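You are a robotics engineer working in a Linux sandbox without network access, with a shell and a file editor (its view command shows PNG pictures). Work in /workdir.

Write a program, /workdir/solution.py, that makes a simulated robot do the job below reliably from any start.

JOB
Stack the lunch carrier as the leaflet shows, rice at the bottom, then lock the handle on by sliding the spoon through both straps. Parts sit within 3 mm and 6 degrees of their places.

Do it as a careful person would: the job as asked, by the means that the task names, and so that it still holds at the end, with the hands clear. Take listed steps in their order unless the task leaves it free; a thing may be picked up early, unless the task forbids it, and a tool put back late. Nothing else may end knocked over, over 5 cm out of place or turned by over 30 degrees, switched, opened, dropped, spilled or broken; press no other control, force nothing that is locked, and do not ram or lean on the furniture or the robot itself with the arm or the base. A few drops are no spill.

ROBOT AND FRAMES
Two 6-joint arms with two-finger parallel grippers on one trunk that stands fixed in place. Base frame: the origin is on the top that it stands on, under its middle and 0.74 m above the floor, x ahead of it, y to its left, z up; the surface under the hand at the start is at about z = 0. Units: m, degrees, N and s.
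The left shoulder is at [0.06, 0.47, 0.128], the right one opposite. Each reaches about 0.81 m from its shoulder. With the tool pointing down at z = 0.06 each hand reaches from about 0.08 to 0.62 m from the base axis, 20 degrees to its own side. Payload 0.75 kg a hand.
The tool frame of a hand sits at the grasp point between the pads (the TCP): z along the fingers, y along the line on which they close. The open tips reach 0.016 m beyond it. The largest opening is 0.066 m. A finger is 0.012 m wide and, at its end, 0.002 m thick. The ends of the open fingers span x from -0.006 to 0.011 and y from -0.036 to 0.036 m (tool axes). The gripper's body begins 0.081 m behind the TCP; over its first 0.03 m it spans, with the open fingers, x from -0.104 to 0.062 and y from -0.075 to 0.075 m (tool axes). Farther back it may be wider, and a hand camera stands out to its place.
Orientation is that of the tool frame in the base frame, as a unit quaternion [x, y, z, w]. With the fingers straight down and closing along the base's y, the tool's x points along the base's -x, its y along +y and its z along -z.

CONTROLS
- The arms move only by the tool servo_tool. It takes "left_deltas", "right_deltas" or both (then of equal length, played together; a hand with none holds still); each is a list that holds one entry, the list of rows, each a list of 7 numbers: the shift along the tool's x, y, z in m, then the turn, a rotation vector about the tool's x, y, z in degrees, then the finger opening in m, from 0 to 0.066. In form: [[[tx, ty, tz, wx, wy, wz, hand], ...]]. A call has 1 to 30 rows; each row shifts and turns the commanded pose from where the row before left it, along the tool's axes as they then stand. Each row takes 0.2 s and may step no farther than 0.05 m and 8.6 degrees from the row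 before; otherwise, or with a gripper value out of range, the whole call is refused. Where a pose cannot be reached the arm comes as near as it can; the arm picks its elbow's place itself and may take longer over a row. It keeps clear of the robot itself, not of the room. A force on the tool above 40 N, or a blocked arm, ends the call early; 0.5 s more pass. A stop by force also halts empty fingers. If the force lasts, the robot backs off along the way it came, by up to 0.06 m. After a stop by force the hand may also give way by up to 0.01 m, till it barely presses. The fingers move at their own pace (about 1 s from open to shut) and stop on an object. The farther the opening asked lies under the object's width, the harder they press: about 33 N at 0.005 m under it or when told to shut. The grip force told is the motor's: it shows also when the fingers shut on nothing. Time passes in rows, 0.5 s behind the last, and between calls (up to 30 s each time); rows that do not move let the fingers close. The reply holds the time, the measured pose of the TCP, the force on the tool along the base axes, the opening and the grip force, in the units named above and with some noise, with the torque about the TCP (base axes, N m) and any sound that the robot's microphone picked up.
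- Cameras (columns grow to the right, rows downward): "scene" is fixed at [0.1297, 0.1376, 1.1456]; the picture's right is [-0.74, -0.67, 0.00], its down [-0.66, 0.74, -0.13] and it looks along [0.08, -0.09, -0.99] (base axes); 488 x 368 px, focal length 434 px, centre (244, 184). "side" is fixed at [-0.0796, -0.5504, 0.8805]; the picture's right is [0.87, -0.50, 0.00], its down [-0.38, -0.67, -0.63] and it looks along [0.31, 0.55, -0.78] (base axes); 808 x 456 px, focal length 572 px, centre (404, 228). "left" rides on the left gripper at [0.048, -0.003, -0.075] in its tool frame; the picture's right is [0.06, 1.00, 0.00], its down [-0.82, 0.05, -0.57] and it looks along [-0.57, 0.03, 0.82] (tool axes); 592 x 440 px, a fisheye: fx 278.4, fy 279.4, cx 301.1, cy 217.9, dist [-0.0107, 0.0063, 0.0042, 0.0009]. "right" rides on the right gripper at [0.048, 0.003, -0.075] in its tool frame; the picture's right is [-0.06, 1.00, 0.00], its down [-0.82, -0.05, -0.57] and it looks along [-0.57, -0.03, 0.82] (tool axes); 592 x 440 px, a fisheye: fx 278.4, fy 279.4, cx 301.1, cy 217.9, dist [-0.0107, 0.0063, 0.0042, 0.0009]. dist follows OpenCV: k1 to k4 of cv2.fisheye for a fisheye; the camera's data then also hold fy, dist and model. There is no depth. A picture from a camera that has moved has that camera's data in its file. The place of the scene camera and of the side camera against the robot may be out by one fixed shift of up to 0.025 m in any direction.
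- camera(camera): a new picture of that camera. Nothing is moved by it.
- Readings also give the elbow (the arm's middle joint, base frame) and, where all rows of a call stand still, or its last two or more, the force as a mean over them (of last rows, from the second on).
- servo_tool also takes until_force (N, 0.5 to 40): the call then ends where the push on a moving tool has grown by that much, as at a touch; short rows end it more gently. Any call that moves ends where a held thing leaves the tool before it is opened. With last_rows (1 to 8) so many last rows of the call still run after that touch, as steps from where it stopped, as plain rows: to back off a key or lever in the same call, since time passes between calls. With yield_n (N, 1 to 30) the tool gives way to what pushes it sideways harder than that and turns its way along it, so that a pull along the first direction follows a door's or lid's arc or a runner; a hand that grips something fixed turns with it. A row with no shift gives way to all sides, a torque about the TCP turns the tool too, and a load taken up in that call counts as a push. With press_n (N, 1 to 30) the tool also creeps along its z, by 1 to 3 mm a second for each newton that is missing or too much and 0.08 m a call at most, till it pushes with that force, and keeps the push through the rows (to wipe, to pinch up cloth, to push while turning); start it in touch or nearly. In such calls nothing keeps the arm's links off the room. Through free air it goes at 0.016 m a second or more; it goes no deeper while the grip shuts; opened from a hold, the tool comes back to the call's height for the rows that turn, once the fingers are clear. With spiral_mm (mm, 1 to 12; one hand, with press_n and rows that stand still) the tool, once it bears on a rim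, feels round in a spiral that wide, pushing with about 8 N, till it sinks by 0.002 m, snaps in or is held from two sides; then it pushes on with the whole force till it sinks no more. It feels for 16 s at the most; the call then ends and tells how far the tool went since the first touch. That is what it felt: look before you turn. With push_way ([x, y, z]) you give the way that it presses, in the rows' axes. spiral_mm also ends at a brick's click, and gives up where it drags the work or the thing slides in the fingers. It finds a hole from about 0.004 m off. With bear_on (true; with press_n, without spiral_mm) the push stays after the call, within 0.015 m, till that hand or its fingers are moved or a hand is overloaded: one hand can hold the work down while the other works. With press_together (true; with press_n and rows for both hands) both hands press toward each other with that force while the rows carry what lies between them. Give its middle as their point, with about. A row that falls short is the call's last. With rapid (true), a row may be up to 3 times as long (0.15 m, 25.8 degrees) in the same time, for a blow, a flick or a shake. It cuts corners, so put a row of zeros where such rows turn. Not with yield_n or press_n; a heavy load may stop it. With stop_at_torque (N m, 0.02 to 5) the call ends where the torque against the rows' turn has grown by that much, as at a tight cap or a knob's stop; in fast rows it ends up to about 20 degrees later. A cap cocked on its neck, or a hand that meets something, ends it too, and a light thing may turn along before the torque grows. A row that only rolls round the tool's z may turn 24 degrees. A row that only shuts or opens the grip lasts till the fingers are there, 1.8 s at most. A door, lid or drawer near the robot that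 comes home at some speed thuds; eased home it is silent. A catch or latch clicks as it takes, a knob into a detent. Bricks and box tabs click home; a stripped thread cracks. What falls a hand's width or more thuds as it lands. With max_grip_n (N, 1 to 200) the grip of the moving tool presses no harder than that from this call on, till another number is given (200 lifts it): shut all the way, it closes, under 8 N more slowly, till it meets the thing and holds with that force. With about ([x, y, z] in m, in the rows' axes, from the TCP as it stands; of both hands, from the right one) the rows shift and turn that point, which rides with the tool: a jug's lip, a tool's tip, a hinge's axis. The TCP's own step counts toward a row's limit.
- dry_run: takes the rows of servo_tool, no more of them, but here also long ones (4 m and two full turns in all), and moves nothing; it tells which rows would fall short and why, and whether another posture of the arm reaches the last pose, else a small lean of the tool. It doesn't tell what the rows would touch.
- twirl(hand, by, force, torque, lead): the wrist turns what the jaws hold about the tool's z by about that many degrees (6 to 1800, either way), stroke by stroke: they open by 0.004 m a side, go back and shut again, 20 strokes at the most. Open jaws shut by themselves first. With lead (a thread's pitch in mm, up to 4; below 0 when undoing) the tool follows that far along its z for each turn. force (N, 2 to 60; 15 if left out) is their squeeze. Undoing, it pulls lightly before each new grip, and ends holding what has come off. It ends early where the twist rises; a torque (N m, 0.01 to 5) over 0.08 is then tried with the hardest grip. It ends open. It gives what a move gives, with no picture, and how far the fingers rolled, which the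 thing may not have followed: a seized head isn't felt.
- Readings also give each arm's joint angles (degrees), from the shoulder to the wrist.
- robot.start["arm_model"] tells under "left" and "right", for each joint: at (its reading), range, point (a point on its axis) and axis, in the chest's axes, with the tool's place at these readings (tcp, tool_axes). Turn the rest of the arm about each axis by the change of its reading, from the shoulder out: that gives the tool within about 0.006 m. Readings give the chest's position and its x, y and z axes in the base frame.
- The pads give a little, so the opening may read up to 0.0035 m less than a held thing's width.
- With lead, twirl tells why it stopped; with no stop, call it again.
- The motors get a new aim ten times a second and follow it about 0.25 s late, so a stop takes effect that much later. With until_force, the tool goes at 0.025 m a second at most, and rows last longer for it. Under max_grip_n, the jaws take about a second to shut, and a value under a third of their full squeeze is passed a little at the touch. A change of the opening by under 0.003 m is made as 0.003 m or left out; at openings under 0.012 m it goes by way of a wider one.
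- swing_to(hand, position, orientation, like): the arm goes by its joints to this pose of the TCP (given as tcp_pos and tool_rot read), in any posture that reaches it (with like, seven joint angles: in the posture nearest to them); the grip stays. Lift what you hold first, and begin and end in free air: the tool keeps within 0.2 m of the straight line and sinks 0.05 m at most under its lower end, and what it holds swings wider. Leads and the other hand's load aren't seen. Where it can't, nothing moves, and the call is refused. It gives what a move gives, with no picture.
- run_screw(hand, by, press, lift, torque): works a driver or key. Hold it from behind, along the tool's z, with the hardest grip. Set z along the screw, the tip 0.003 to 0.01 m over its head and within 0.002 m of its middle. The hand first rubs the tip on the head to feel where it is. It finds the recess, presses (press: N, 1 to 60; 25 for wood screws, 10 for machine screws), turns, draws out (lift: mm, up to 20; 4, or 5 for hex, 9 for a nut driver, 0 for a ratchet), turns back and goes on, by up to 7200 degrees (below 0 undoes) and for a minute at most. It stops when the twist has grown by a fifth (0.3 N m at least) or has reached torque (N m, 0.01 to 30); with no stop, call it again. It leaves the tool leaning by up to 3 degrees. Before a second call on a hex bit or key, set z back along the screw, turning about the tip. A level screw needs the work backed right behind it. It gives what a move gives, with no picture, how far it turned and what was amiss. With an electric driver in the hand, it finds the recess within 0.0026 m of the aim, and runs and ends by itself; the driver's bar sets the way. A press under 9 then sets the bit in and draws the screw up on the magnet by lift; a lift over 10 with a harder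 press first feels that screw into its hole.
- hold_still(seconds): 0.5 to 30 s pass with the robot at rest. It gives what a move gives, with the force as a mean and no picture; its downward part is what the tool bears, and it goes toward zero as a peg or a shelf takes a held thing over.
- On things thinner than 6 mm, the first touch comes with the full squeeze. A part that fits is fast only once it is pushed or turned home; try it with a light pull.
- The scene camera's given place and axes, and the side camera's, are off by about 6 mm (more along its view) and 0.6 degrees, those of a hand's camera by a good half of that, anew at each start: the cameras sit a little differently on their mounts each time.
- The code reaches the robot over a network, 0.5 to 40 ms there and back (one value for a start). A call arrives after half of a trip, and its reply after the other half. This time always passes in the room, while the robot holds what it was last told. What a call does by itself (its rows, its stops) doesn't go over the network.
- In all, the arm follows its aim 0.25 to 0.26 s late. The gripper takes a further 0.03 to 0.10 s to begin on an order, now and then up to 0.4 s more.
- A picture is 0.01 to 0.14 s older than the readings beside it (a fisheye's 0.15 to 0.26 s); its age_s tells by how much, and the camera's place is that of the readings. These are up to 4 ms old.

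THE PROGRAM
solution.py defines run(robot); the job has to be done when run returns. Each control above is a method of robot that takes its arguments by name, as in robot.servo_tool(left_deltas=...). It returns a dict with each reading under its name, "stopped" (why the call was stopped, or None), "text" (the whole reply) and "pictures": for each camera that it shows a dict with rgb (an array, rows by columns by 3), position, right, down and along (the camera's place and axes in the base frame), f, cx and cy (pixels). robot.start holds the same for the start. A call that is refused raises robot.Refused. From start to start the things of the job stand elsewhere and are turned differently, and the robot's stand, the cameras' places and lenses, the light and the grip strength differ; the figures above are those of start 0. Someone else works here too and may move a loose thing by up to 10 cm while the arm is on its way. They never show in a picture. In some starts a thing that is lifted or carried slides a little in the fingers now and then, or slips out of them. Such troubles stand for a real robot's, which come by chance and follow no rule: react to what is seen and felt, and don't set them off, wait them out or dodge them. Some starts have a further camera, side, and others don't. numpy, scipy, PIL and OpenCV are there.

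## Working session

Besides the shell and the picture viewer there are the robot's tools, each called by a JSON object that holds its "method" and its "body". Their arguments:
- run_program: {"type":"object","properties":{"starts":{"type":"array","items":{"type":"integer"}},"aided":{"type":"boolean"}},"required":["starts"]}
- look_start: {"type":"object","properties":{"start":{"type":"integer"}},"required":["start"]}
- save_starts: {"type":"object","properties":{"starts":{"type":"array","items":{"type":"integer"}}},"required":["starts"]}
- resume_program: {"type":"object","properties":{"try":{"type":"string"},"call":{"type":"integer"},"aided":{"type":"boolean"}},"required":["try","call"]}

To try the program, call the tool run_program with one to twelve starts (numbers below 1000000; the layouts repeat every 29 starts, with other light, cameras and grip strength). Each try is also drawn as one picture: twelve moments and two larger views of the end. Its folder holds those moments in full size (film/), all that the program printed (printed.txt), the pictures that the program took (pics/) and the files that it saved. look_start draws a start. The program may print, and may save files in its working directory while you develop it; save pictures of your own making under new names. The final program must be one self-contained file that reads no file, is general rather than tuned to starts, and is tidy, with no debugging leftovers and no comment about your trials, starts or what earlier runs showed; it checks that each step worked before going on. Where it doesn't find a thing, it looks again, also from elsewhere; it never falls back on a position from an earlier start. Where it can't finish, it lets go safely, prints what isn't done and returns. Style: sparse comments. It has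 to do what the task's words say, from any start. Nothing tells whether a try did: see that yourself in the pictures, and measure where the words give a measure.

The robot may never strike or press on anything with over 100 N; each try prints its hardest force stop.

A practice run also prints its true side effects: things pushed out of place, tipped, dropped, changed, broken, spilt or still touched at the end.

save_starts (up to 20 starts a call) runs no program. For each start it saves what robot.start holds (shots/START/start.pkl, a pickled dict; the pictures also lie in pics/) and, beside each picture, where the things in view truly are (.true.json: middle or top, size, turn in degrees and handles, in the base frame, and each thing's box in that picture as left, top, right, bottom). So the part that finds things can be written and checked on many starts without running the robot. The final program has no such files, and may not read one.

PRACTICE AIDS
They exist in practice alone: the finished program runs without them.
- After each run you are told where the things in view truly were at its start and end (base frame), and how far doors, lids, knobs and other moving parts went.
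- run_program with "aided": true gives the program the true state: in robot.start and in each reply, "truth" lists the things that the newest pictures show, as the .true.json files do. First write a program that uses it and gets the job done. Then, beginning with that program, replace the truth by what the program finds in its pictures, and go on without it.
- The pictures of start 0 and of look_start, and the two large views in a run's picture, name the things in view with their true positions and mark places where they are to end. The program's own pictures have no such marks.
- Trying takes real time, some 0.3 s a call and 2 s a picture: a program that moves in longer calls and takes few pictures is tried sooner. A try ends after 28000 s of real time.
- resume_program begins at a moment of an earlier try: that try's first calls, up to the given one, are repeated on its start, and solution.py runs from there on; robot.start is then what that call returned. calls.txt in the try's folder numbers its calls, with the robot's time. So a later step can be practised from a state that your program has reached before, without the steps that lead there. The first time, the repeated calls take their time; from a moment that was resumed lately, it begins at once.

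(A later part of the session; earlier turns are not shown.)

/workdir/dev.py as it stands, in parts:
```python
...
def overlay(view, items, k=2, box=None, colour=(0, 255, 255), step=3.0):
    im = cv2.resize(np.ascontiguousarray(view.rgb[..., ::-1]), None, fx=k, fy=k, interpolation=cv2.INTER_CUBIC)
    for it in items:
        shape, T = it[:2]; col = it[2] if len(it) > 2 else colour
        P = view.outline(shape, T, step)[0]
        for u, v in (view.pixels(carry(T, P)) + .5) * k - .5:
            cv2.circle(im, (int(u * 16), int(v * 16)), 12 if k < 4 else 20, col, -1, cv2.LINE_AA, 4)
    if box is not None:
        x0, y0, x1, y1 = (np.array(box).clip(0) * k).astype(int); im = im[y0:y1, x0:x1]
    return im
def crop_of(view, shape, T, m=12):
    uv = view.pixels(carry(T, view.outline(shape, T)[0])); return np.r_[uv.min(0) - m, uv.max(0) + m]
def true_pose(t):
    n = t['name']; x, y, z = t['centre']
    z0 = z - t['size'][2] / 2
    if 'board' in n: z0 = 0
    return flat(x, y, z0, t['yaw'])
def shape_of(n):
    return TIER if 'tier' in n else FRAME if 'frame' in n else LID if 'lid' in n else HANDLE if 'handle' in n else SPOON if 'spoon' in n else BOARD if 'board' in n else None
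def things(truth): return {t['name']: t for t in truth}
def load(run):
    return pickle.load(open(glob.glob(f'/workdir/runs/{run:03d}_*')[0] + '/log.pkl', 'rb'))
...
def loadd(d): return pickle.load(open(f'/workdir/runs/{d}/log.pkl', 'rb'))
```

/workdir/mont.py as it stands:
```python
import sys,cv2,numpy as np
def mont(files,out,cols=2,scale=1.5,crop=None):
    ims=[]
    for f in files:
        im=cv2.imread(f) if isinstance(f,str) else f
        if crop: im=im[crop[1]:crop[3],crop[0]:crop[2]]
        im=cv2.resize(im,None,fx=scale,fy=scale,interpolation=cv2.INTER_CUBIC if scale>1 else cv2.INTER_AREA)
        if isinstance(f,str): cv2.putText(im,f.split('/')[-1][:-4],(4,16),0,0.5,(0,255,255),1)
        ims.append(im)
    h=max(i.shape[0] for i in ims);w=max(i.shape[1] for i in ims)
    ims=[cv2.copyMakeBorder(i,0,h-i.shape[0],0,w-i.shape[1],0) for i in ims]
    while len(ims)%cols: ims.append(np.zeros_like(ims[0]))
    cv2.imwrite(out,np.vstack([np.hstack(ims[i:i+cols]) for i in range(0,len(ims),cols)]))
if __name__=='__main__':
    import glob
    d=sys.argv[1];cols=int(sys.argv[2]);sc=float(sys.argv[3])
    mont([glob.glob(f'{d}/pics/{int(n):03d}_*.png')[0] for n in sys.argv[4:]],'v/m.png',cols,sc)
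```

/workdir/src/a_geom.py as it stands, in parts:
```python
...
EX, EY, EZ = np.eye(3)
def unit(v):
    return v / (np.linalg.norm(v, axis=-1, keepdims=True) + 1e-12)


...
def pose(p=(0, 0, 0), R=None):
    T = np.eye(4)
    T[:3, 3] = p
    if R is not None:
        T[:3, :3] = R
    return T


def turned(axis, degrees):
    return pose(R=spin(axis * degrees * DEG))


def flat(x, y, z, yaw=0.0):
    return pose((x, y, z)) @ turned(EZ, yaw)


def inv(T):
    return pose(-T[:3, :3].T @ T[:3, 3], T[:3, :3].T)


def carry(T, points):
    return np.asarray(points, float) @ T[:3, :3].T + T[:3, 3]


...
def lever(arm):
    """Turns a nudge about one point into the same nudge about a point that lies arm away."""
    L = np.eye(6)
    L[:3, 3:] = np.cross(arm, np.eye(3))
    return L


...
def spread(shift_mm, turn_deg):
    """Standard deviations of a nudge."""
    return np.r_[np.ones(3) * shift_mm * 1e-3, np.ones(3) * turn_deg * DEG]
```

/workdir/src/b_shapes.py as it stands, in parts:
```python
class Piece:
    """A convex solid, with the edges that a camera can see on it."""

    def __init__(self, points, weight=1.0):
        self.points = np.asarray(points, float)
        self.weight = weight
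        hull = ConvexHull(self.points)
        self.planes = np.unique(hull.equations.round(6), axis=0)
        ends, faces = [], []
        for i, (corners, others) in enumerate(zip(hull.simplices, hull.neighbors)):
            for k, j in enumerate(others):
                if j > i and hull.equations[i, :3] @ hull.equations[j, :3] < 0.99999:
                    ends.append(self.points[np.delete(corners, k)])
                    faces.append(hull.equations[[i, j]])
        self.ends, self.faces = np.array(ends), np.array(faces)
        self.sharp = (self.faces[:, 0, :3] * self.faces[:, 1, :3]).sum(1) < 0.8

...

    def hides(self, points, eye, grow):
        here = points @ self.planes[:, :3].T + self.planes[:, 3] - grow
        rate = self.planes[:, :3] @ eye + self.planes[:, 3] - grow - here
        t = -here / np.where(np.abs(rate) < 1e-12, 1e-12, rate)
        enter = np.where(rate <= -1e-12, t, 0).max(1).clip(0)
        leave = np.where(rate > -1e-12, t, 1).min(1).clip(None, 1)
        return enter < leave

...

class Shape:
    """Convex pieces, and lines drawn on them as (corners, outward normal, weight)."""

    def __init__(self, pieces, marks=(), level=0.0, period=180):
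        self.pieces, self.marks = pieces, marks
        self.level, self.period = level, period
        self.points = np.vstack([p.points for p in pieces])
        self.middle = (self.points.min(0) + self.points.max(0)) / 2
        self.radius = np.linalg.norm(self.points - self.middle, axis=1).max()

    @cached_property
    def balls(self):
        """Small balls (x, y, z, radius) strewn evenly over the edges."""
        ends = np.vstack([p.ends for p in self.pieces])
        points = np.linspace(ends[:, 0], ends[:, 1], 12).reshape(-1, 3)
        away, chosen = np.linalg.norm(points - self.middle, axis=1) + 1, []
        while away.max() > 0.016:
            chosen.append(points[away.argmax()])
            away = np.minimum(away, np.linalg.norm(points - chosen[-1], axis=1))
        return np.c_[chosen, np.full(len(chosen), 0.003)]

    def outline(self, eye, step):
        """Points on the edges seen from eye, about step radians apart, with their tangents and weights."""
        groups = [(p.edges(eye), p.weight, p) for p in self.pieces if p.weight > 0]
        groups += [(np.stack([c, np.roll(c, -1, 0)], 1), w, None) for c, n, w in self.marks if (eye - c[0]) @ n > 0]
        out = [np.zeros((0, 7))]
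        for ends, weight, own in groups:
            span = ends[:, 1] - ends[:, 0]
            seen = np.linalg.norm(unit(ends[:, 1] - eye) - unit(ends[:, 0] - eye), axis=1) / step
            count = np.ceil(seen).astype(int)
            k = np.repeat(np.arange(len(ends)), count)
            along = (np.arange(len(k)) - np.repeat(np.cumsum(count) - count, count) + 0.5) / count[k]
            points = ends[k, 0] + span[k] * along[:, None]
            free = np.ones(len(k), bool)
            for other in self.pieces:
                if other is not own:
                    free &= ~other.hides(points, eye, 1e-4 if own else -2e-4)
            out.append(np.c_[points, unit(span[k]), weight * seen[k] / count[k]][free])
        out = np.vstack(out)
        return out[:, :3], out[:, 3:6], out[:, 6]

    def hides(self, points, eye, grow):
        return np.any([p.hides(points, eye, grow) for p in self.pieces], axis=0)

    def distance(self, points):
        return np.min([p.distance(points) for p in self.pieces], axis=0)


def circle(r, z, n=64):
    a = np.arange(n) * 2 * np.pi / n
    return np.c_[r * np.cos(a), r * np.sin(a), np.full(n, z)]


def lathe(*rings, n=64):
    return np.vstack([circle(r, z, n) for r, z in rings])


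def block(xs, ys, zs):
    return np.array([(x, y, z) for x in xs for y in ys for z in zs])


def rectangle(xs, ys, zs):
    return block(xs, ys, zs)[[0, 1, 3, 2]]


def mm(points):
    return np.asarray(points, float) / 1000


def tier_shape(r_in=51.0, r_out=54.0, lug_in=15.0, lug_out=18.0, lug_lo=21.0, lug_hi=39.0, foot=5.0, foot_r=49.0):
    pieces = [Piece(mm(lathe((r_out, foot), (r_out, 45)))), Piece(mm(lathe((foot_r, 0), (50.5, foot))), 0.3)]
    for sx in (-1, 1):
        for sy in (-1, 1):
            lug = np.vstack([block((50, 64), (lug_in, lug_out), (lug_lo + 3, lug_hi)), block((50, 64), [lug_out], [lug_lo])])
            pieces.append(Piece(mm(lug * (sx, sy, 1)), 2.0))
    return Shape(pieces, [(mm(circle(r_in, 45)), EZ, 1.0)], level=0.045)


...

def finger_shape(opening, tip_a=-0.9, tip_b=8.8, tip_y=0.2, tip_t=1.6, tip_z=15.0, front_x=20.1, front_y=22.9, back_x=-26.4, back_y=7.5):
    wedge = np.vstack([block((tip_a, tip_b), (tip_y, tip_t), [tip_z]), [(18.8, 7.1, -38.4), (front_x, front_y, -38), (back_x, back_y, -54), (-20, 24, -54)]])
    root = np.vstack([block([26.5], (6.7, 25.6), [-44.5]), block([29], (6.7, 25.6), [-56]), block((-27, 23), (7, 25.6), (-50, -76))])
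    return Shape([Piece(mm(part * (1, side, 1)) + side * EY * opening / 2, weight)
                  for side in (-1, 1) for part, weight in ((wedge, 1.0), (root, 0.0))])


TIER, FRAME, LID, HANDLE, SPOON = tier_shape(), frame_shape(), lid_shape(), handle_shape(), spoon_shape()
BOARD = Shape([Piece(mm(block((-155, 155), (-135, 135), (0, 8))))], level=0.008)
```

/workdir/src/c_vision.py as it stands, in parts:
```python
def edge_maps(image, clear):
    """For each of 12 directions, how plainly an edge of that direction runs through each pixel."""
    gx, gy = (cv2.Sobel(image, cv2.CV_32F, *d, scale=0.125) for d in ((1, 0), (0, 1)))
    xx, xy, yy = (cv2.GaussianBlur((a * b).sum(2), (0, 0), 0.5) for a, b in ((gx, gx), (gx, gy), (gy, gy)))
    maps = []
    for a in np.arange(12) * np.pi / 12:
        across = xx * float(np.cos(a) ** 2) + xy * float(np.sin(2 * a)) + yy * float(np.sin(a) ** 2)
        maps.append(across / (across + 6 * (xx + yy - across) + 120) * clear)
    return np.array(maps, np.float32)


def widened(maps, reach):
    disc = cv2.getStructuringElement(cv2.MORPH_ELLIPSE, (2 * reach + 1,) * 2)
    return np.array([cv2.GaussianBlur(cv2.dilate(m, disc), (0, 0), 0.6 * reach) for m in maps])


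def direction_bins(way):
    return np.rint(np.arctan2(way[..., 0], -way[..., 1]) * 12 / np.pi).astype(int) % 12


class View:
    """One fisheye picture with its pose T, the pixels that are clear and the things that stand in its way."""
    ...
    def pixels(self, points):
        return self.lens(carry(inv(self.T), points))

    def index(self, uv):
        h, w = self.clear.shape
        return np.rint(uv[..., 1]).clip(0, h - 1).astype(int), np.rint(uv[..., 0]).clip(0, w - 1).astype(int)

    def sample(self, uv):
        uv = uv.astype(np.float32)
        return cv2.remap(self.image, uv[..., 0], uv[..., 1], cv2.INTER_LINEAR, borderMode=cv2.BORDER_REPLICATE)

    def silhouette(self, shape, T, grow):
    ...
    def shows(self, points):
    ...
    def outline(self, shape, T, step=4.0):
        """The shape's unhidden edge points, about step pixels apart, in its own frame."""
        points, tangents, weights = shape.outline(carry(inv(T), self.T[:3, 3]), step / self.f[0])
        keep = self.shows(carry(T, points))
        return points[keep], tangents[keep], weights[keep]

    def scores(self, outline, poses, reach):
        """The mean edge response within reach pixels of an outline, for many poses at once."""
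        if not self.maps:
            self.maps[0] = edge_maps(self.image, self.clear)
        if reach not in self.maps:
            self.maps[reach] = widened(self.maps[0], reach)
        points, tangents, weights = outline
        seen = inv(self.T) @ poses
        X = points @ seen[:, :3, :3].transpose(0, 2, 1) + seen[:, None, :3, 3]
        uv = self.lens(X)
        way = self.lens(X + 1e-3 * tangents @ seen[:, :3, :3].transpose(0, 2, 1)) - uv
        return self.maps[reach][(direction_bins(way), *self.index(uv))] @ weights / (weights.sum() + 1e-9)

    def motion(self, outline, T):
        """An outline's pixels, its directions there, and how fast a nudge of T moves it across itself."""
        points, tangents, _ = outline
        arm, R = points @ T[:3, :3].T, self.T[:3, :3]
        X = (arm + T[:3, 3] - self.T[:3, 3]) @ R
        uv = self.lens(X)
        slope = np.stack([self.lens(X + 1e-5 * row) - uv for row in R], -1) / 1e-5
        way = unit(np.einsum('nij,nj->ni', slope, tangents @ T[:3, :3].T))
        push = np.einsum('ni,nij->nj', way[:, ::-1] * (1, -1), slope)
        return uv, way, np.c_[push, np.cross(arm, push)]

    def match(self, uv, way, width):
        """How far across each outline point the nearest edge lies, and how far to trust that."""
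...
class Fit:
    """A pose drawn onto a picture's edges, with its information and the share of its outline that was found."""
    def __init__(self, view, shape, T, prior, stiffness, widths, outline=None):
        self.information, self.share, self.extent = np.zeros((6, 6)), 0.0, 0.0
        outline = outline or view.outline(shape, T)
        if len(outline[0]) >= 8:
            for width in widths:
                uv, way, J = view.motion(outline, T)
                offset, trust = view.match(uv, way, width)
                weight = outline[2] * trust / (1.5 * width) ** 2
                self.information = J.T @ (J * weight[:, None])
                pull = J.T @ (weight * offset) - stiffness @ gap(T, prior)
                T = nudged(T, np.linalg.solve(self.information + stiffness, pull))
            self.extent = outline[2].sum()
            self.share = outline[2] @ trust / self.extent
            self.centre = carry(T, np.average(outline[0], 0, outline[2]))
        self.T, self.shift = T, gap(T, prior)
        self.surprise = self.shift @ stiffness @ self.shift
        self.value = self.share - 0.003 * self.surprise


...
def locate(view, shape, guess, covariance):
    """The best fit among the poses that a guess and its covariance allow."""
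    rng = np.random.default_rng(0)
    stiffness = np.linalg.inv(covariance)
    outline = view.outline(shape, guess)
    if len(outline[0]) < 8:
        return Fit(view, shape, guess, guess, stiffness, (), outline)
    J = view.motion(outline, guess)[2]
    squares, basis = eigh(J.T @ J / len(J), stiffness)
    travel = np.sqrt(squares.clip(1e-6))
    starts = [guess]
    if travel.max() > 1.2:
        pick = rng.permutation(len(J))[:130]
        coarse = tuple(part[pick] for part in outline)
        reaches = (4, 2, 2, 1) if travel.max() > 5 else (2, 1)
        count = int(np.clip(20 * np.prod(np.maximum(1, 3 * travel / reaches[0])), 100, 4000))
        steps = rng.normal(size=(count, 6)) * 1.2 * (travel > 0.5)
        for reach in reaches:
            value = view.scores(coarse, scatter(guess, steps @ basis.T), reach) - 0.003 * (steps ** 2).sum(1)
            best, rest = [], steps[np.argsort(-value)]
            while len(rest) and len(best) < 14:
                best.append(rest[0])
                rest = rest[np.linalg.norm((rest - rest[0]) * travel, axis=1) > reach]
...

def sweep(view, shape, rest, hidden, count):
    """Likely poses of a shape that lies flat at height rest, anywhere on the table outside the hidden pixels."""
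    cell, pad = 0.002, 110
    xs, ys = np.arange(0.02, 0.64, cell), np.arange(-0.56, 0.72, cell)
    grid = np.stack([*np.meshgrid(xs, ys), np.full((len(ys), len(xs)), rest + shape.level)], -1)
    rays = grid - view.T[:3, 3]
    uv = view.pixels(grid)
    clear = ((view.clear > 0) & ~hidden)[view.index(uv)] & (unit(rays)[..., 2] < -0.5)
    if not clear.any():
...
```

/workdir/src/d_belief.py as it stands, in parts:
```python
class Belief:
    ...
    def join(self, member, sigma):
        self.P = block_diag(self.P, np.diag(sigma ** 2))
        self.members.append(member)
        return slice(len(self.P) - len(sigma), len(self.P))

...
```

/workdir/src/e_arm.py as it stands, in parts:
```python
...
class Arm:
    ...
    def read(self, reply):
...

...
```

{"method": "run_program", "body": {"starts": [0,3,6,13,16,18], "aided": true}}

```text
start 0: the program ran to its end; ended at 46 s after 25 calls; force stops 0; side effects: none; picture: runs/007_start0/film.png
truly, at the start (base frame, m): carrier frame middle [0.329, 0.071, 0.124], turned 164.0 degrees; rice tier middle [0.426, 0.239, 0.031], turned 81.0 degrees; sambar tier middle [0.259, -0.103, 0.031], turned -88.0 degrees; kootu tier middle [0.222, 0.424, 0.031], turned -69.0 degrees; beans tier middle [0.23, 0.256, 0.031], turned -76.0 degrees; beetroot tier middle [0.488, 0.444, 0.03], turned -153.0 degrees; carrier lid middle [0.235, -0.318, 0.02], turned 113.0 degrees; carrier handle middle [0.372, -0.109, 0.037], turned -88.0 degrees; locking spoon middle [0.444, -0.214, 0.019], turned -88.0 degrees; lunch carrier leaflet middle [0.641, 0.128, 0.133], turned -91.0 degrees; draining board middle [0.347, 0.343, 0.004], turned -90.0 degrees; draining board middle [0.334, -0.18, 0.01],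 turned -88.0 degrees
truly, at the end (base frame, m): carrier frame middle [0.329, 0.071, 0.124], turned 164.0 degrees; rice tier middle [0.426, 0.239, 0.031], turned 81.0 degrees; sambar tier middle [0.259, -0.103, 0.031], turned -88.0 degrees; kootu tier middle [0.222, 0.424, 0.031], turned -69.0 degrees; beans tier middle [0.23, 0.256, 0.031], turned -76.0 degrees; beetroot tier middle [0.488, 0.444, 0.03], turned -153.0 degrees; carrier lid middle [0.235, -0.318, 0.02], turned 113.0 degrees; carrier handle middle [0.372, -0.109, 0.037], turned -88.0 degrees; locking spoon middle [0.444, -0.214, 0.019], turned -88.0 degrees; draining board middle [0.347, 0.343, 0.004], turned -90.0 degrees; draining board middle [0.334, -0.18, 0.01], turned -88.0 degrees; lunch carrier leaflet middle [0.641, 0.128, 0.133], turned -91.0 degrees

start 3: the program ran to its end; ended at 45 s after 25 calls; force stops 0; side effects: none; picture: runs/007_start3/film.png
truly, at the start (base frame, m): carrier frame middle [0.363, 0.096, 0.124], turned 17.0 degrees; rice tier middle [0.431, 0.297, 0.031], turned -21.0 degrees; sambar tier middle [0.229, -0.087, 0.031], turned 71.0 degrees; kootu tier middle [0.258, 0.46, 0.031], turned 83.0 degrees; beans tier middle [0.212, 0.302, 0.031], turned -6.0 degrees; beetroot tier middle [0.431, 0.506, 0.031], turned -179.0 degrees; carrier lid middle [0.338, -0.346, 0.019], turned -74.0 degrees; carrier handle middle [0.385, -0.115, 0.037], turned -90.0 degrees; locking spoon middle [0.453, -0.223, 0.019], turned -90.0 degrees; draining board middle [0.345, -0.185, 0.01], turned -90.0 degrees; lunch carrier leaflet middle [0.63, 0.039, 0.133], turned -92.0 degrees; draining board middle [0.345, 0.368, 0.004], turned -97.0 degrees
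truly, at the end (base frame, m): carrier frame middle [0.363, 0.096, 0.124], turned 17.0 degrees; rice tier middle [0.431, 0.297, 0.031], turned -21.0 degrees; sambar tier middle [0.229, -0.087, 0.031], turned 71.0 degrees; kootu tier middle [0.258, 0.46, 0.031], turned 83.0 degrees; beans tier middle [0.212, 0.302, 0.031], turned -6.0 degrees; beetroot tier middle [0.431, 0.506, 0.031], turned -179.0 degrees; carrier lid middle [0.338, -0.346, 0.019], turned -74.0 degrees; carrier handle middle [0.385, -0.115, 0.037], turned -90.0 degrees; locking spoon middle [0.453, -0.223, 0.019], turned -90.0 degrees; draining board middle [0.345, -0.185, 0.01], turned -90.0 degrees; draining board middle [0.345, 0.368, 0.004], turned -97.0 degrees

start 6: the program ran to its end; ended at 46 s after 25 calls; force stops 0; side effects: none; picture: runs/007_start6/film.png
truly, at the start (base frame, m): carrier frame middle [0.31, 0.08, 0.124], turned -90.0 degrees; rice tier middle [0.421, 0.28, 0.031], turned -97.0 degrees; sambar tier middle [0.232, -0.139, 0.031], turned -172.0 degrees; kootu tier middle [0.239, 0.486, 0.031], turned 148.0 degrees; beans tier middle [0.287, 0.284, 0.031], turned 70.0 degrees; beetroot tier middle [0.45, 0.462, 0.031], turned 19.0 degrees; carrier lid middle [0.322, -0.334, 0.02], turned 78.0 degrees; carrier handle middle [0.417, -0.051, 0.037], turned -177.0 degrees; locking spoon middle [0.456, -0.234, 0.019], turned -89.0 degrees; draining board middle [0.347, -0.199, 0.01], turned -89.0 degrees; lunch carrier leaflet middle [0.636, 0.146, 0.133], turned -88.0 degrees; draining board middle [0.359, 0.368, 0.004], turned -97.0 degrees
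truly, at the end (base frame, m): carrier frame middle [0.31, 0.08, 0.124], turned -90.0 degrees; rice tier middle [0.421, 0.28, 0.031], turned -97.0 degrees; sambar tier middle [0.232, -0.139, 0.031], turned -172.0 degrees; kootu tier middle [0.239, 0.486, 0.031], turned 148.0 degrees; beans tier middle [0.287, 0.284, 0.031], turned 70.0 degrees; beetroot tier middle [0.45, 0.462, 0.031], turned 19.0 degrees; carrier lid middle [0.322, -0.334, 0.02], turned 78.0 degrees; carrier handle middle [0.417, -0.051, 0.037], turned -177.0 degrees; locking spoon middle [0.456, -0.234, 0.019], turned -89.0 degrees; draining board middle [0.359, 0.368, 0.004], turned -97.0 degrees; draining board middle [0.347, -0.199, 0.01], turned -89.0 degrees; lunch carrier leaflet middle [0.636, 0.146, 0.133], turned -88.0 degrees

start 13: the program ran to its end; ended at 44 s after 25 calls; force stops 0; side effects: none; picture: runs/007_start13/film.png
truly, at the start (base frame, m): carrier frame middle [0.311, 0.08, 0.124], turned -91.0 degrees; rice tier middle [0.43, 0.263, 0.031], turned -36.0 degrees; sambar tier middle [0.204, -0.075, 0.03], turned 36.0 degrees; kootu tier middle [0.292, 0.469, 0.031], turned 171.0 degrees; beans tier middle [0.26, 0.228, 0.031], turned -87.0 degrees; beetroot tier middle [0.489, 0.433, 0.029], turned 79.0 degrees; carrier lid middle [0.261, -0.296, 0.02], turned 123.0 degrees; carrier handle middle [0.385, -0.115, 0.037], turned -90.0 degrees; locking spoon middle [0.453, -0.222, 0.019], turned -90.0 degrees; draining board middle [0.345, -0.185, 0.01], turned -90.0 degrees; lunch carrier leaflet middle [0.633, 0.084, 0.133], turned -89.0 degrees; draining board middle [0.345, 0.345, 0.004], turned -90.0 degrees
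truly, at the end (base frame, m): carrier frame middle [0.311, 0.08, 0.124], turned -91.0 degrees; rice tier middle [0.43, 0.263, 0.031], turned -36.0 degrees; sambar tier middle [0.204, -0.075, 0.03], turned 36.0 degrees; kootu tier middle [0.292, 0.469, 0.031], turned 171.0 degrees; beans tier middle [0.26, 0.228, 0.031], turned -87.0 degrees; beetroot tier middle [0.489, 0.433, 0.029], turned 79.0 degrees; carrier lid middle [0.261, -0.296, 0.02], turned 123.0 degrees; carrier handle middle [0.385, -0.115, 0.037], turned -90.0 degrees; locking spoon middle [0.453, -0.222, 0.019], turned -90.0 degrees; draining board middle [0.345, 0.345, 0.004], turned -90.0 degrees; draining board middle [0.345, -0.185, 0.01], turned -90.0 degrees; lunch carrier leaflet middle [0.633, 0.084, 0.133], turned -89.0 degrees

start 16: the program ran to its end; ended at 45 s after 25 calls; force stops 0; side effects: none; picture: runs/007_start16/film.png
truly, at the start (base frame, m): carrier frame middle [0.21, 0.133, 0.124], turned 9.0 degrees; rice tier middle [0.367, 0.101, 0.023], turned 91.0 degrees; sambar tier middle [0.149, -0.055, 0.029], turned -176.0 degrees; kootu tier middle [0.248, 0.538, 0.031], turned -146.0 degrees; beans tier middle [0.247, 0.315, 0.031], turned 49.0 degrees; beetroot tier middle [0.44, 0.546, 0.03], turned -40.0 degrees; carrier lid middle [0.241, -0.284, 0.02], turned -164.0 degrees; carrier handle middle [0.335, -0.065, 0.037], turned -90.0 degrees; locking spoon middle [0.403, -0.172, 0.019], turned -90.0 degrees; draining board middle [0.295, -0.135, 0.01], turned -90.0 degrees; lunch carrier leaflet middle [0.58, 0.13, 0.133], turned -90.0 degrees; draining board middle [0.315, 0.419, 0.004], turned -83.0 degrees
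truly, at the end (base frame, m): carrier frame middle [0.21, 0.133, 0.124], turned 9.0 degrees; rice tier middle [0.367, 0.101, 0.023], turned 91.0 degrees; sambar tier middle [0.149, -0.055, 0.029], turned -176.0 degrees; kootu tier middle [0.248, 0.538, 0.031], turned -146.0 degrees; beans tier middle [0.247, 0.315, 0.031], turned 49.0 degrees; beetroot tier middle [0.44, 0.546, 0.03], turned -40.0 degrees; carrier lid middle [0.241, -0.284, 0.02], turned -164.0 degrees; carrier handle middle [0.335, -0.065, 0.037], turned -90.0 degrees; locking spoon middle [0.403, -0.172, 0.019], turned -90.0 degrees; draining board middle [0.315, 0.419, 0.004], turned -83.0 degrees; draining board middle [0.295, -0.135, 0.01], turned -90.0 degrees; lunch carrier leaflet middle [0.58, 0.13, 0.133], turned -90.0 degrees

start 18: the program ran to its end; ended at 44 s after 25 calls; force stops 0; side effects: none; picture: runs/007_start18/film.png
truly, at the start (base frame, m): carrier frame middle [0.333, 0.097, 0.124], turned -72.0 degrees; rice tier middle [0.412, 0.276, 0.031], turned -87.0 degrees; sambar tier middle [0.222, -0.1, 0.031], turned -6.0 degrees; kootu tier middle [0.285, 0.452, 0.031], turned -125.0 degrees; beans tier middle [0.23, 0.269, 0.031], turned 120.0 degrees; beetroot tier middle [0.476, 0.499, 0.029], turned 154.0 degrees; carrier lid middle [0.265, -0.338, 0.02], turned -16.0 degrees; carrier handle middle [0.361, -0.072, 0.037], turned 98.0 degrees; locking spoon middle [0.449, -0.228, 0.019], turned -88.0 degrees; draining board middle [0.34, -0.194, 0.01], turned -88.0 degrees; lunch carrier leaflet middle [0.615, 0.158, 0.133], turned -84.0 degrees; draining board middle [0.336, 0.352, 0.004], turned -87.0 degrees
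truly, at the end (base frame, m): carrier frame middle [0.333, 0.097, 0.124], turned -72.0 degrees; rice tier middle [0.412, 0.276, 0.031], turned -87.0 degrees; sambar tier middle [0.222, -0.1, 0.031], turned -6.0 degrees; kootu tier middle [0.285, 0.452, 0.031], turned -125.0 degrees; beans tier middle [0.23, 0.269, 0.031], turned 120.0 degrees; beetroot tier middle [0.476, 0.499, 0.029], turned 154.0 degrees; carrier lid middle [0.265, -0.338, 0.02], turned -16.0 degrees; carrier handle middle [0.361, -0.072, 0.037], turned 98.0 degrees; locking spoon middle [0.449, -0.228, 0.019], turned -88.0 degrees; draining board middle [0.34, -0.194, 0.01], turned -88.0 degrees; draining board middle [0.336, 0.352, 0.004], turned -87.0 degrees; lunch carrier leaflet middle [0.615, 0.158, 0.133], turned -84.0 degrees
```

```bash
cd /workdir; python - <<'E'
s=open('src/b_shapes.py').read()
a=s.index('class Shape:'); b=s.index('    def hides(self, points, eye, grow):\n        return np.any')
s=s[:a]+'''class Shape:
    """Convex pieces, and lines drawn on them as (corners, outward normal, weight, part).

    level is the height of the outline that is searched for from above, period its symmetry in degrees.
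    """

    def __init__(self, pieces, marks=(), level=0.0, period=180):
        self.pieces, self.marks = pieces, marks
        self.level, self.period = level, period
        self.parts = 1 + max(p.part for p in pieces)
        points = np.vstack([p.points for p in pieces])
        self.middle = (points.min(0) + points.max(0)) / 2
        self.radius = np.linalg.norm(points - self.middle, axis=1).max()

    @cached_property
    def balls(self):
        """Small balls (x, y, z, radius) strewn evenly over the edges."""
        ends = np.vstack([p.ends for p in self.pieces])
        points = np.linspace(ends[:, 0], ends[:, 1], 12).reshape(-1, 3)
        away, chosen = np.linalg.norm(points - self.middle, axis=1) + 1, []
        while away.max() > 0.016:
            chosen.append(points[away.argmax()])
            away = np.minimum(away, np.linalg.norm(points - chosen[-1], axis=1))
        return np.c_[chosen, np.full(len(chosen), 0.003)]

    def outline(self, eye, step):
        """Rows of (point, tangent, weight, part) on the edges seen from eye, about step radians apart."""
        groups = [(p.edges(eye), p.weight, p.part, p) for p in self.pieces if p.weight > 0]
        groups += [(np.stack([c, np.roll(c, -1, 0)], 1), w, part, None) for c, n, w, part in self.marks if (eye - c[0]) @ n > 0]
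        rows = [np.zeros((0, 8))]
        for ends, weight, part, own in groups:
            span = ends[:, 1] - ends[:, 0]
            seen = np.linalg.norm(unit(ends[:, 1] - eye) - unit(ends[:, 0] - eye), axis=1) / step
            count = np.ceil(seen).astype(int)
            k = np.repeat(np.arange(len(ends)), count)
            along = (np.arange(len(k)) - np.repeat(np.cumsum(count) - count, count) + 0.5) / count[k]
            points = ends[k, 0] + span[k] * along[:, None]
            free = np.ones(len(k), bool)
            for other in self.pieces:
                if other is not own:
                    free &= ~other.hides(points, eye, 1e-4 if own else -2e-4)
            rows.append(np.c_[points, unit(span[k]), weight * seen[k] / count[k], np.full(len(k), part)][free])
        return np.vstack(rows)

'''+s[b:]
s=s.replace('''    def __init__(self, points, weight=1.0):
        self.points = np.asarray(points, float)
        self.weight = weight''','''    def __init__(self, points, weight=1.0, part=0):
        self.points, self.weight, self.part = np.asarray(points, float), weight, part''')
a=s.index('def tier_shape')
s=s[:a]+'''def pot_shape(r_in=51.0, r_out=54.0, foot=5.0, foot_r=49.0, foot_top=50.5):
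    return Shape([Piece(mm(lathe((r_out, foot), (r_out, 45)))), Piece(mm(lathe((foot_r, 0), (foot_top, foot))), 0.3)],
                 [(mm(circle(r_in, 45)), EZ, 1.0, 0)], level=0.045, period=0)


def tier_shape(lug_in=15.0, lug_out=18.0, lug_lo=21.0, lug_hi=39.0, lug_cut=24.0, lug_x=64.0, **body):
    pot = pot_shape(**body)
    lug = np.vstack([block((50, lug_x), (lug_in, lug_out), (lug_cut, lug_hi)), block((50, lug_x), [lug_out], [lug_lo])])
    lugs = [Piece(mm(lug * (sx, sy, 1)), 2.0, 1) for sx in (-1, 1) for sy in (-1, 1)]
    return Shape(pot.pieces + lugs, pot.marks, level=0.045)


def frame_shape(half=13.0, inner=58.0, tongue=11.0, shoulder=229.0, slot_lo=232.0, slot_hi=239.0, slot=7.0, lip=8.0, lip_r=52.0, cut=4.0, cut_z=4.0, outer=61.0, base=56.0):
    pieces, marks = [Piece(mm(lathe((base, 0), (base, lip))))], [(mm(circle(lip_r, lip)), EZ, 0.5, 0)]
    for part, side in ((1, -1), (2, 1)):
        xs = (side * inner, side * outer)
        top = np.vstack([block(xs, (-tongue, tongue), (shoulder, 248 - cut_z)), block(xs, (cut - tongue, tongue - cut), [248])])
        pieces += [Piece(mm(block(xs, (-half, half), (0, shoulder))), 1.0, part), Piece(mm(top), 1.5, part)]
        for x, out in zip(xs, (-side, side)):
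            marks.append((mm(rectangle([x], (-slot, slot), (slot_lo, slot_hi))), out * EX, 1.5, part))
    return Shape(pieces, marks, level=0.008)


def lid_shape(edge=4.0, edge_top=6.0, dome=9.0, knob=10.0, knob_top=24.0, rim=55.0):
    return Shape([Piece(mm(lathe((rim, edge), (rim, edge_top), (12, dome)))), Piece(mm(lathe((knob, dome), (knob, knob_top), n=32)), 1.0, 1)],
                 level=0.006, period=0)


def handle_shape(half=20.0, thick=3.0, slot_at=59.5, slot_x=3.0, slot_y=12.0, bar=7.0, bar_half=27.5, bar_z=51.0, cut=2.5):
    plate = np.vstack([block((-72, 72), (cut - half, half - cut), (0, thick)), block((cut - 72, 72 - cut), (-half, half), (0, thick))])
    grip = lathe((bar, -bar_half), (bar, bar_half), n=24)[:, [0, 2, 1]] + (0, 0, bar_z)
    slots = [(mm(rectangle((x - slot_x, x + slot_x), (-slot_y, slot_y), [thick])), EZ, 1.5, 0) for x in (-slot_at, slot_at)]
    return Shape([Piece(mm(plate)), Piece(mm(grip), 1.0, 1)], slots, level=0.003)


def spoon_shape(half=6.0, thick=3.0, bowl=21.5, wide=15.0, rim=4.0, low=-2.0, low_r=0.6, cut=4.0, tip=2.5):
    stem = np.vstack([block((-100.5 + cut, 62), (-half, half), (0, thick)), block([-100.5], (-tip, tip), (0, thick))])
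    cup = lathe((low_r, low), (1, rim), n=32) * (bowl, wide, 1) + (100.5 - bowl, 0, 0)
    return Shape([Piece(mm(stem)), Piece(mm(cup), 1.5, 1)], level=0.003, period=360)


'''+s[s.index('def finger_shape'):]
s=s.replace("TIER, FRAME, LID, HANDLE, SPOON = tier_shape()","POT, TIER, FRAME, LID, HANDLE, SPOON = pot_shape(), tier_shape()")
open('src/b_shapes.py','w').write(s)

s=open('src/c_vision.py').read()
s=s.replace('''        points, tangents, weights = shape.outline(carry(inv(T), self.T[:3, 3]), step / self.f[0])
        keep = self.shows(carry(T, points))
        return points[keep], tangents[keep], weights[keep]
''','''        rows = shape.outline(carry(inv(T), self.T[:3, 3]), step / self.f[0])
        return rows[self.shows(carry(T, rows[:, :3]))]
''')
s=s.replace("        points, tangents, weights = outline\n","        points, tangents, weights = outline[:, :3], outline[:, 3:6], outline[:, 6]\n")
s=s.replace('''        points, tangents, _ = outline
        arm, R = points @''','''        arm, R = outline[:, :3] @''').replace("slope, tangents @ T[:3, :3].T))","slope, outline[:, 3:6] @ T[:3, :3].T))")
s=s.replace('''        outline = outline or view.outline(shape, T)
        if len(outline[0]) >= 8:''','''        self.found, self.shown = np.zeros((2, shape.parts))
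        outline = view.outline(shape, T) if outline is None else outline
        if len(outline) >= 8:''')
s=s.replace("weight = outline[2] * trust","weight = outline[:, 6] * trust")
s=s.replace('''            self.extent = outline[2].sum()
            self.share = outline[2] @ trust / self.extent
            self.centre = carry(T, np.average(outline[0], 0, outline[2]))''','''            self.found, self.shown = (np.bincount(outline[:, 7].astype(int), outline[:, 6] * w, shape.parts) for w in (trust, 1))
            self.extent = self.shown.sum()
            self.share = self.found.sum() / self.extent
            self.centre = carry(T, np.average(outline[:, :3], 0, outline[:, 6]))''')
s=s.replace("if len(outline[0]) < 8:","if len(outline) < 8:")
s=s.replace('''        pick = rng.permutation(len(J))[:130]
        coarse = tuple(part[pick] for part in outline)
''','''        coarse = rng.permutation(outline)[:130]
''')
s=s[:s.index('def sweep(')]+'''def sweep(views, shape, rest, count):
    """Likely poses of a shape that lies flat at height rest, anywhere on the table that the views leave open."""
    cell, pad = 0.002, 110
    xs, ys = np.arange(0.02, 0.64, cell), np.arange(-0.56, 0.72, cell)
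    grid = np.stack([*np.meshgrid(xs, ys), np.full((len(ys), len(xs)), rest + shape.level)], -1)
    maps, clear = np.zeros((12, len(ys), len(xs)), np.float32), np.zeros((len(ys), len(xs)), np.float32)
    for view in views:
        uv, steep = view.pixels(grid), -unit(grid - view.T[:3, 3])[..., 2]
        weight = (view.open[view.index(uv)] * (steep > 0.5) * steep ** 2).astype(np.float32)
        maps += widened(edge_maps(view.sample(uv), weight), 1)
        clear += weight
    if not clear.any():
        return []
    rows, columns = (np.flatnonzero(clear.any(axis)) for axis in (1, 0))
    window = np.s_[rows[0]:rows[-1] + 1, columns[0]:columns[-1] + 1]
    maps = np.pad((maps / np.maximum(clear, 0.25))[(slice(None), *window)], ((0, 0), (pad, pad), (pad, pad)))
    grid, clear = grid[window], np.pad(clear[window] > 0, pad)
    h, w = grid.shape[:2]

    edges = shape.outline(EZ * 10, 2e-4)
    edges = edges[(np.abs(edges[:, 2] - shape.level) < 0.004) & (np.abs(edges[:, 5]) < 0.5)]
    edges = edges[np.searchsorted(np.cumsum(edges[:, 6]), (np.arange(90) + 0.5) / 90 * edges[:, 6].sum())]
    round_ = np.ptp(np.hypot(edges[:, 0], edges[:, 1])) < 0.01
    best, best_yaw = np.zeros((h, w), np.float32), np.zeros((h, w))
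    for yaw in [0] if round_ else np.arange(0, shape.period, 0.2 / shape.radius):
        R = turned(EZ, yaw)
        total, seen = np.zeros((h, w), np.float32), np.zeros((h, w), np.uint8)
        for (j, i), k in zip(np.rint(carry(R, edges[:, :3])[:, :2] / cell).astype(int) + pad, direction_bins(carry(R, edges[:, 3:6]))):
            total += maps[k, i:i + h, j:j + w]
            seen += clear[i:i + h, j:j + w]
        total /= np.maximum(seen, np.float32(0.75 * len(edges)))
        best_yaw[total > best] = yaw
        best = np.maximum(best, total)

    found = []
    while len(found) < count and best.max() > 0.2:
        i, j = np.unravel_index(best.argmax(), best.shape)
        best[max(0, i - 8):i + 9, max(0, j - 8):j + 9] = 0
        T = flat(*grid[i, j, :2], rest, best_yaw[i, j])
        found.append(best_turn(views, shape, T) if round_ and shape.period else T)
    return found


def best_turn(views, shape, T):
    """T, turned about its axis to where the lugs or straps are seen."""
    poses = [T @ turned(EZ, yaw) for yaw in range(0, 180, 3)]
    sticking_out = Shape([p for p in shape.pieces if p.part > 0])
    found, shown = np.zeros((2, len(poses)))
    for view in views:
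        for i, P in enumerate(poses if view.shows(carry(T, shape.balls[:, :3])).mean() > 0.2 else []):
            outline = view.outline(sticking_out, P, 5.0)
            outline = outline[~shape.pieces[0].hides(outline[:, :3], carry(inv(P), view.T[:3, 3]), 0.001)]
            if len(outline):
                found[i] += view.scores(outline, P[None], 1)[0] * outline[:, 6].sum()
                shown[i] += outline[:, 6].sum()
    return poses[int(np.argmax(found / (shown + 12)))]
'''
open('src/c_vision.py','w').write(s)
s=open('dev.py').read()
s=s.replace("P = view.outline(shape, T, step)[0]","P = view.outline(shape, T, step)[:, :3]").replace("view.outline(shape, T)[0])","view.outline(shape, T)[:, :3])")
s=s.replace("im = cv2.resize(np.ascontiguousarray(view.rgb[..., ::-1]),","im = cv2.resize(np.ascontiguousarray(view.image[..., ::-1].clip(0,255).astype(np.uint8)),")
s=s.replace("    if 'board' in n: z0 = 0\n","    if 'board' in n: z0 = 0\n    if 'spoon' in n: z0 += 0.002\n")
s+='''
def unpack(r):
    r = dict(r)
    if r.get('pictures'): r['pictures'] = {c: dict(p, rgb=cv2.imdecode(p['rgb'], 1)) for c, p in r['pictures'].items()}
    return r
class Replay:
    Refused = RuntimeError
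    def __init__(s, d):
        R = pickle.load(open(f'/workdir/runs/{d}/rec.pkl', 'rb')); s.start, s.calls, s.n = R['start'], R['calls'], 0
        s.truth = {}; s.note(s.start)
    def note(s, r):
        for t in r.get('truth', []): s.truth[t['name'] + ('' if 'board' not in t['name'] else ' L' if t['centre'][1] > 0 else ' R')] = t
    def __getattr__(s, name):
        def call(**kw):
            if name != 'camera' and s.calls[s.n][0] == 'camera': return s.last
            while s.calls[s.n][0] != name: s.n += 1
            r = unpack(s.calls[s.n][2]); s.n += 1; s.note(r)
            if name != 'camera': s.last = r
            return r
        return call
from scipy.spatial import cKDTree
from scipy.optimize import least_squares
import inspect
def fitshape(fn, names, data, rounds=4, sigma=spread(5, 3), fixed={}, prior=2.0):
    """data: list of [view, T, args]"""
    sig = inspect.signature(fn).parameters
    p0 = np.array([fixed.get(n, sig[n].default if n in sig else inspect.signature(pot_shape).parameters[n].default) for n in names], float); p = p0.copy()
    make = lambda p, a: fn(*a, **{**fixed, **dict(zip(names, p))})
    for it in range(rounds):
        A = np.diag(np.ones(len(p)) / prior ** 2); b = -(p - p0) / prior ** 2; shares = []; cache = {}
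        for d in data:
            v, T, a = d
            if a not in cache: cache[a] = [make(p, a)] + [make(p + 0.2 * e, a) for e in np.eye(len(p))]
            sh = cache[a][0]
            f = Fit(v, sh, T, T, np.diag(sigma ** -2.), (1.5, 1.2, 1, 1, .8)); d[1] = T = f.T; shares.append(f.share)
            o = v.outline(sh, T, 3.0)
            if len(o) < 10: continue
            uv, way, J = v.motion(o, T); off, tr = v.match(uv, way, 1.3 if it < rounds - 1 else 1.0); nrm = way[:, ::-1] * (1, -1)
            K = []
            for s2 in cache[a][1:]:
                o2 = s2.outline(carry(inv(T), v.T[:3, 3]), 0.7 / v.f[0])
                i = cKDTree(np.c_[o2[:, :3], np.abs(o2[:, 3:6]) * .003]).query(np.c_[o[:, :3], np.abs(o[:, 3:6]) * .003])[1]
                dd = o2[i, :3] - o[:, :3]; dd -= o2[i, 3:6] * (dd * o2[i, 3:6]).sum(1)[:, None]
                K.append((J[:, :3] * (dd @ T[:3, :3].T)).sum(1) * (np.linalg.norm(dd, axis=1) < .002) / 0.2)
            K = np.array(K).T; w = o[:, 6] * tr / 2
            Hj = np.linalg.inv(J.T @ (J * w[:, None]) + np.diag(sigma ** -2.)); C = K.T @ (J * w[:, None])
            A += K.T @ (K * w[:, None]) - C @ Hj @ C.T; b += K.T @ (w * off) - C @ Hj @ (J.T @ (w * off))
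        p = p + np.linalg.solve(A, b)
    print(fn.__name__, 'share', np.round(np.mean(shares), 3), ' '.join(f'{n}={x:.2f}±{s:.2f}' for n, x, s in zip(names, p, np.sqrt(np.diag(np.linalg.inv(A))))))
    return dict(zip(names, p))
'''
open('dev.py','w').write(s)
E
cat > t11.py <<'E'
from dev import *
import collections
D=collections.defaultdict(list)
def prep(l):
    v=View(l['pic']); c=l['cam']; tool=pose(l['last'][c+'_tcp_pos'],Rotation.from_quat(l['last'][c+'_tool_rot']).as_matrix())
    o=l['last'][c+'_opening']; F=finger_shape(o); fit=locate(v,F,tool,np.diag(np.r_[.004,.004,.005,.01,.01,.01]**2))
    if l['tag']=='open': D['fing'].append([View(l['pic']),fit.T,(round(o,4),)])
    v.clear[v.silhouette(F,fit.T,4)]=0; v.maps={}
    return v
for run in ('006_start11','006_start12','006_start27'):
    R=pickle.load(open(f'v/{run}.pkl','rb'))
    for l in loadd(run):
        v=prep(l)
        if l['tag']!='cal': continue
        v.T=[x for x in R[(run,l['cam'])] if np.allclose(x['rep'],v.T)][0]['true']
        tr=[t for t in l['reply']['truth'] if shape_of(t['name']) and 'board' not in t['name']]
        for t in tr:
            sh=shape_of(t['name']); G=true_pose(t)
            if t['tilt']>0 or np.linalg.norm(carry(G,sh.middle)-v.T[:3,3])>(.26 if sh is TIER else .33): continue
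            v.screens=[(shape_of(u['name']),true_pose(u)) for u in tr if u is not t]
            f=locate(v,sh,G,np.diag(spread(1.5,.7)**2))
            if f.share>.33 and f.extent>110:
                import copy; D[t['name'].split()[-1]].append([copy.copy(v),f.T,()])
L={l['tag']:l for l in load(3)}
for tag,name in [('rice','rice tier'),('beans','beans tier'),('handle','carrier handle'),('handle2','carrier handle'),('spoon','locking spoon'),('handle','locking spoon'),('lid','carrier lid'),('strap','carrier frame'),('base','carrier frame')]:
    l=L[tag];v=prep(l); t=things(l['reply']['truth'])[name];G=true_pose(t);sh=shape_of(name)
    A=lever(G[:3,3]-v.T[:3,3]); f=locate(v,sh,G,A@np.diag(spread(6,2.5)**2)@A.T); print(tag,name,round(f.share,2)); D[name.split()[-1]].insert(0,[v,f.T,()])
for k in D:
    print(k,len(D[k]))
    for d in D[k]: d[0].maps={}; d[0].screens=[(Shape(s.pieces),T) for s,T in d[0].screens]
import types
P={}
P['fing']=fitshape(finger_shape,'tip_a tip_b tip_y tip_t front_x front_y back_x back_y'.split(),D['fing'],5,spread(2,.15))
P['tier']=fitshape(tier_shape,'r_in foot foot_r foot_top lug_in lug_out lug_lo lug_hi lug_cut lug_x'.split(),D['tier'][:40],5,spread(2,1))
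P['frame']=fitshape(frame_shape,'half inner tongue shoulder slot_lo slot_hi slot lip lip_r cut cut_z outer base'.split(),D['frame'][:30],5,spread(2,1))
P['lid']=fitshape(lid_shape,'edge edge_top dome knob knob_top'.split(),D['lid'][:30],5,spread(2,1))
P['handle']=fitshape(handle_shape,'half thick slot_at slot_x slot_y bar bar_half bar_z cut'.split(),D['handle'][:30],5,spread(2,1))
P['spoon']=fitshape(spoon_shape,'half thick bowl wide rim low cut tip'.split(),D['spoon'][:30],6,spread(2,1))
ims=[]
for k,fn in (('tier',tier_shape),('frame',frame_shape),('lid',lid_shape),('handle',handle_shape),('spoon',spoon_shape)):
    for v,T,a in D[k][:2]:
        sh=fn(**P[k]); b=crop_of(v,sh,T).clip(0); kk=min(640/(b[2]-b[0]),430/(b[3]-b[1])); ims.append(overlay(v,[(sh,T)],kk,b,step=5))
for v,T,a in D['fing'][0:5:3]: ims.append(overlay(v,[(finger_shape(*a,**P['fing']),T)],1.3,(50,130,540,440),step=6))
mont(ims,'v/a.png',3,1)
E
export OMP_NUM_THREADS=1 OPENBLAS_NUM_THREADS=1; time python t11.py
```

```text
bash:  2360 Killed                     python t11.py

real	1m25.330s
user	0m45.822s
sys	0m18.191s
```

View /workdir/v/a.png

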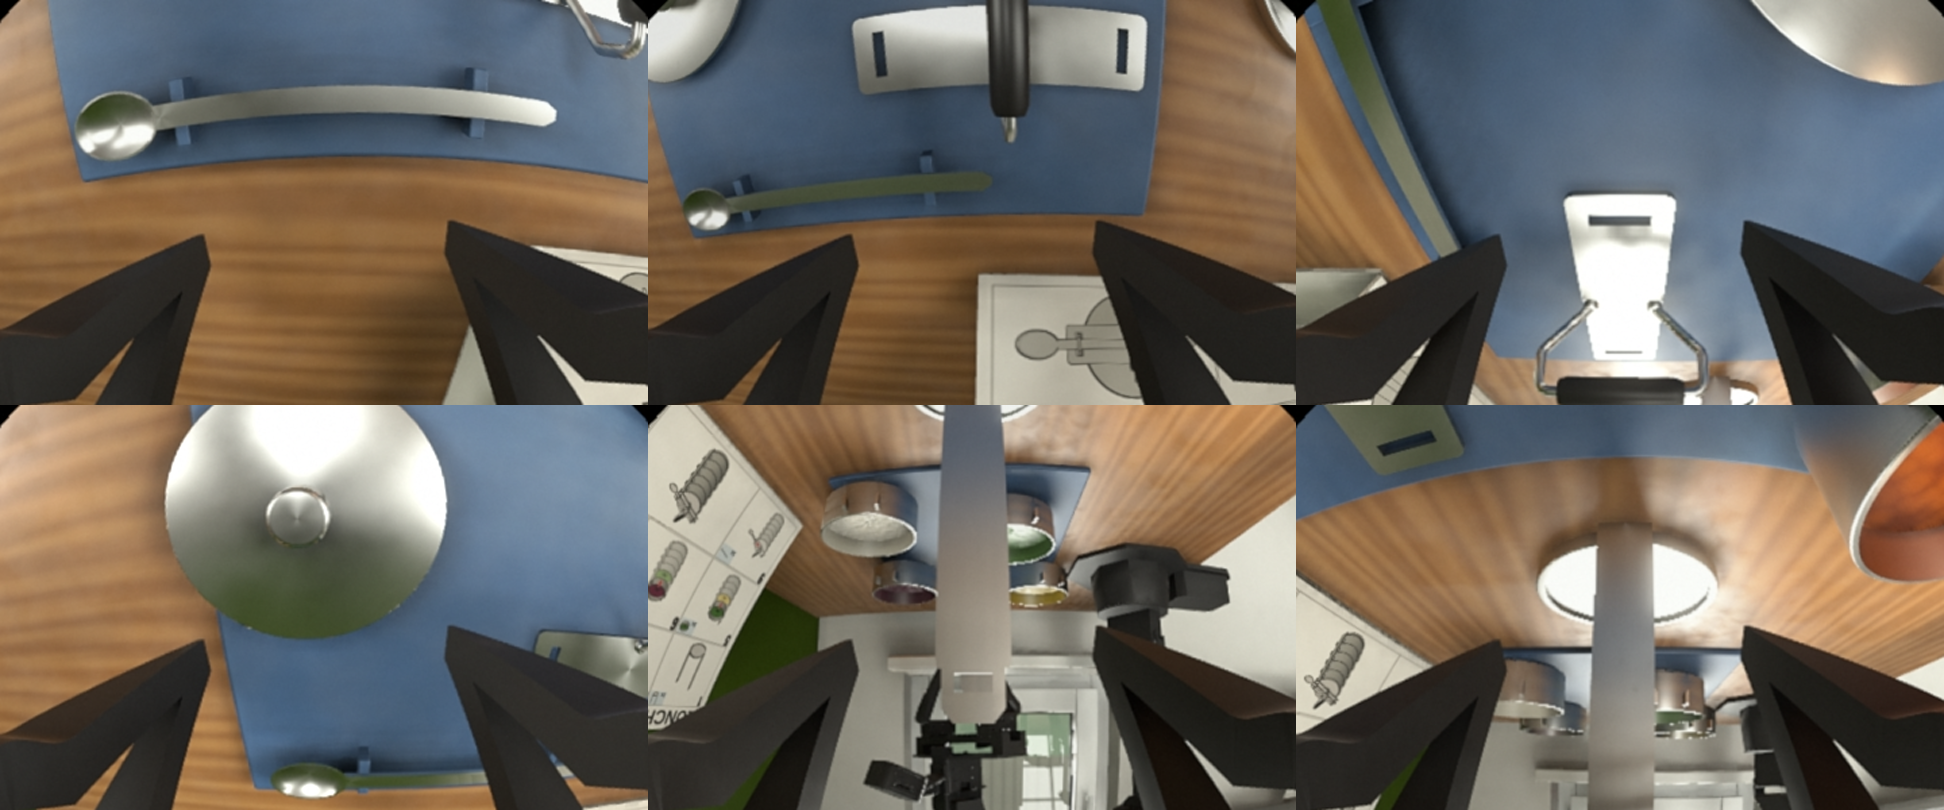

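```bash
cd /workdir; python - <<'E'
s=open('src/c_vision.py').read()
s=s.replace("    return np.array(maps, np.float32)\n","    return (255 * np.array(maps)).astype(np.uint8)\n")
s=s.replace("@ weights / (weights.sum() + 1e-9)","@ weights / (255 * weights.sum())")
s=s.replace("(maps / np.maximum(clear, 0.25))","(maps / 255 / np.maximum(clear, 0.25))")
open('src/c_vision.py','w').write(s)
s=open('t11.py').read()
s=s.replace("import copy; D","import copy; v.maps={}; D")
open('t11.py','w').write(s)
E
export OMP_NUM_THREADS=1 OPENBLAS_NUM_THREADS=1; time python t11.py
```

```text
rice rice tier 0.56
beans beans tier 0.55
handle carrier handle 0.8
handle2 carrier handle 0.58
spoon locking spoon 0.74
handle locking spoon 0.34
lid carrier lid 0.67
strap carrier frame 0.49
base carrier frame 0.55
frame 48
tier 49
fing 30
handle 57
spoon 32
lid 15
finger_shape share 0.529 tip_a=-0.67±0.10 tip_b=9.05±0.07 tip_y=-0.00±0.03 tip_t=2.11±0.14 front_x=19.85±0.14 front_y=24.83±0.38 back_x=-25.35±0.14 back_y=6.93±0.04
tier_shape share 0.659 r_in=51.50±0.03 foot=5.63±0.26 foot_r=49.00±2.00 foot_top=50.50±2.00 lug_in=14.43±0.04 lug_out=17.69±0.04 lug_lo=26.05±0.32 lug_hi=40.14±0.12 lug_cut=29.35±0.30 lug_x=64.27±0.07
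frame_shape share 0.543 half=12.98±0.03 inner=58.14±0.21 tongue=10.98±0.06 shoulder=229.07±0.22 slot_lo=231.33±0.11 slot_hi=237.47±0.12 slot=6.64±0.11 lip=8.51±0.23 lip_r=50.35±0.15 cut=4.10±0.19 cut_z=4.98±0.24 outer=60.16±0.19 base=55.36±0.09
lid_shape share 0.727 edge=5.23±1.32 edge_top=6.67±0.99 dome=8.96±1.96 knob=10.03±0.09 knob_top=23.37±0.40
handle_shape share 0.654 half=20.07±0.04 thick=1.53±0.19 slot_at=59.41±0.06 slot_x=2.64±0.04 slot_y=11.68±0.11 bar=7.09±0.04 bar_half=27.35±0.10 bar_z=48.04±0.23 cut=2.95±0.20
spoon_shape share 0.651 half=5.33±0.04 thick=0.29±0.11 bowl=21.72±0.13 wide=14.41±0.09 rim=0.80±0.18 low=-3.78±0.59 cut=4.01±0.35 tip=4.21±0.42
real	1m34.088s
user	1m32.558s
sys	0m4.393s
```

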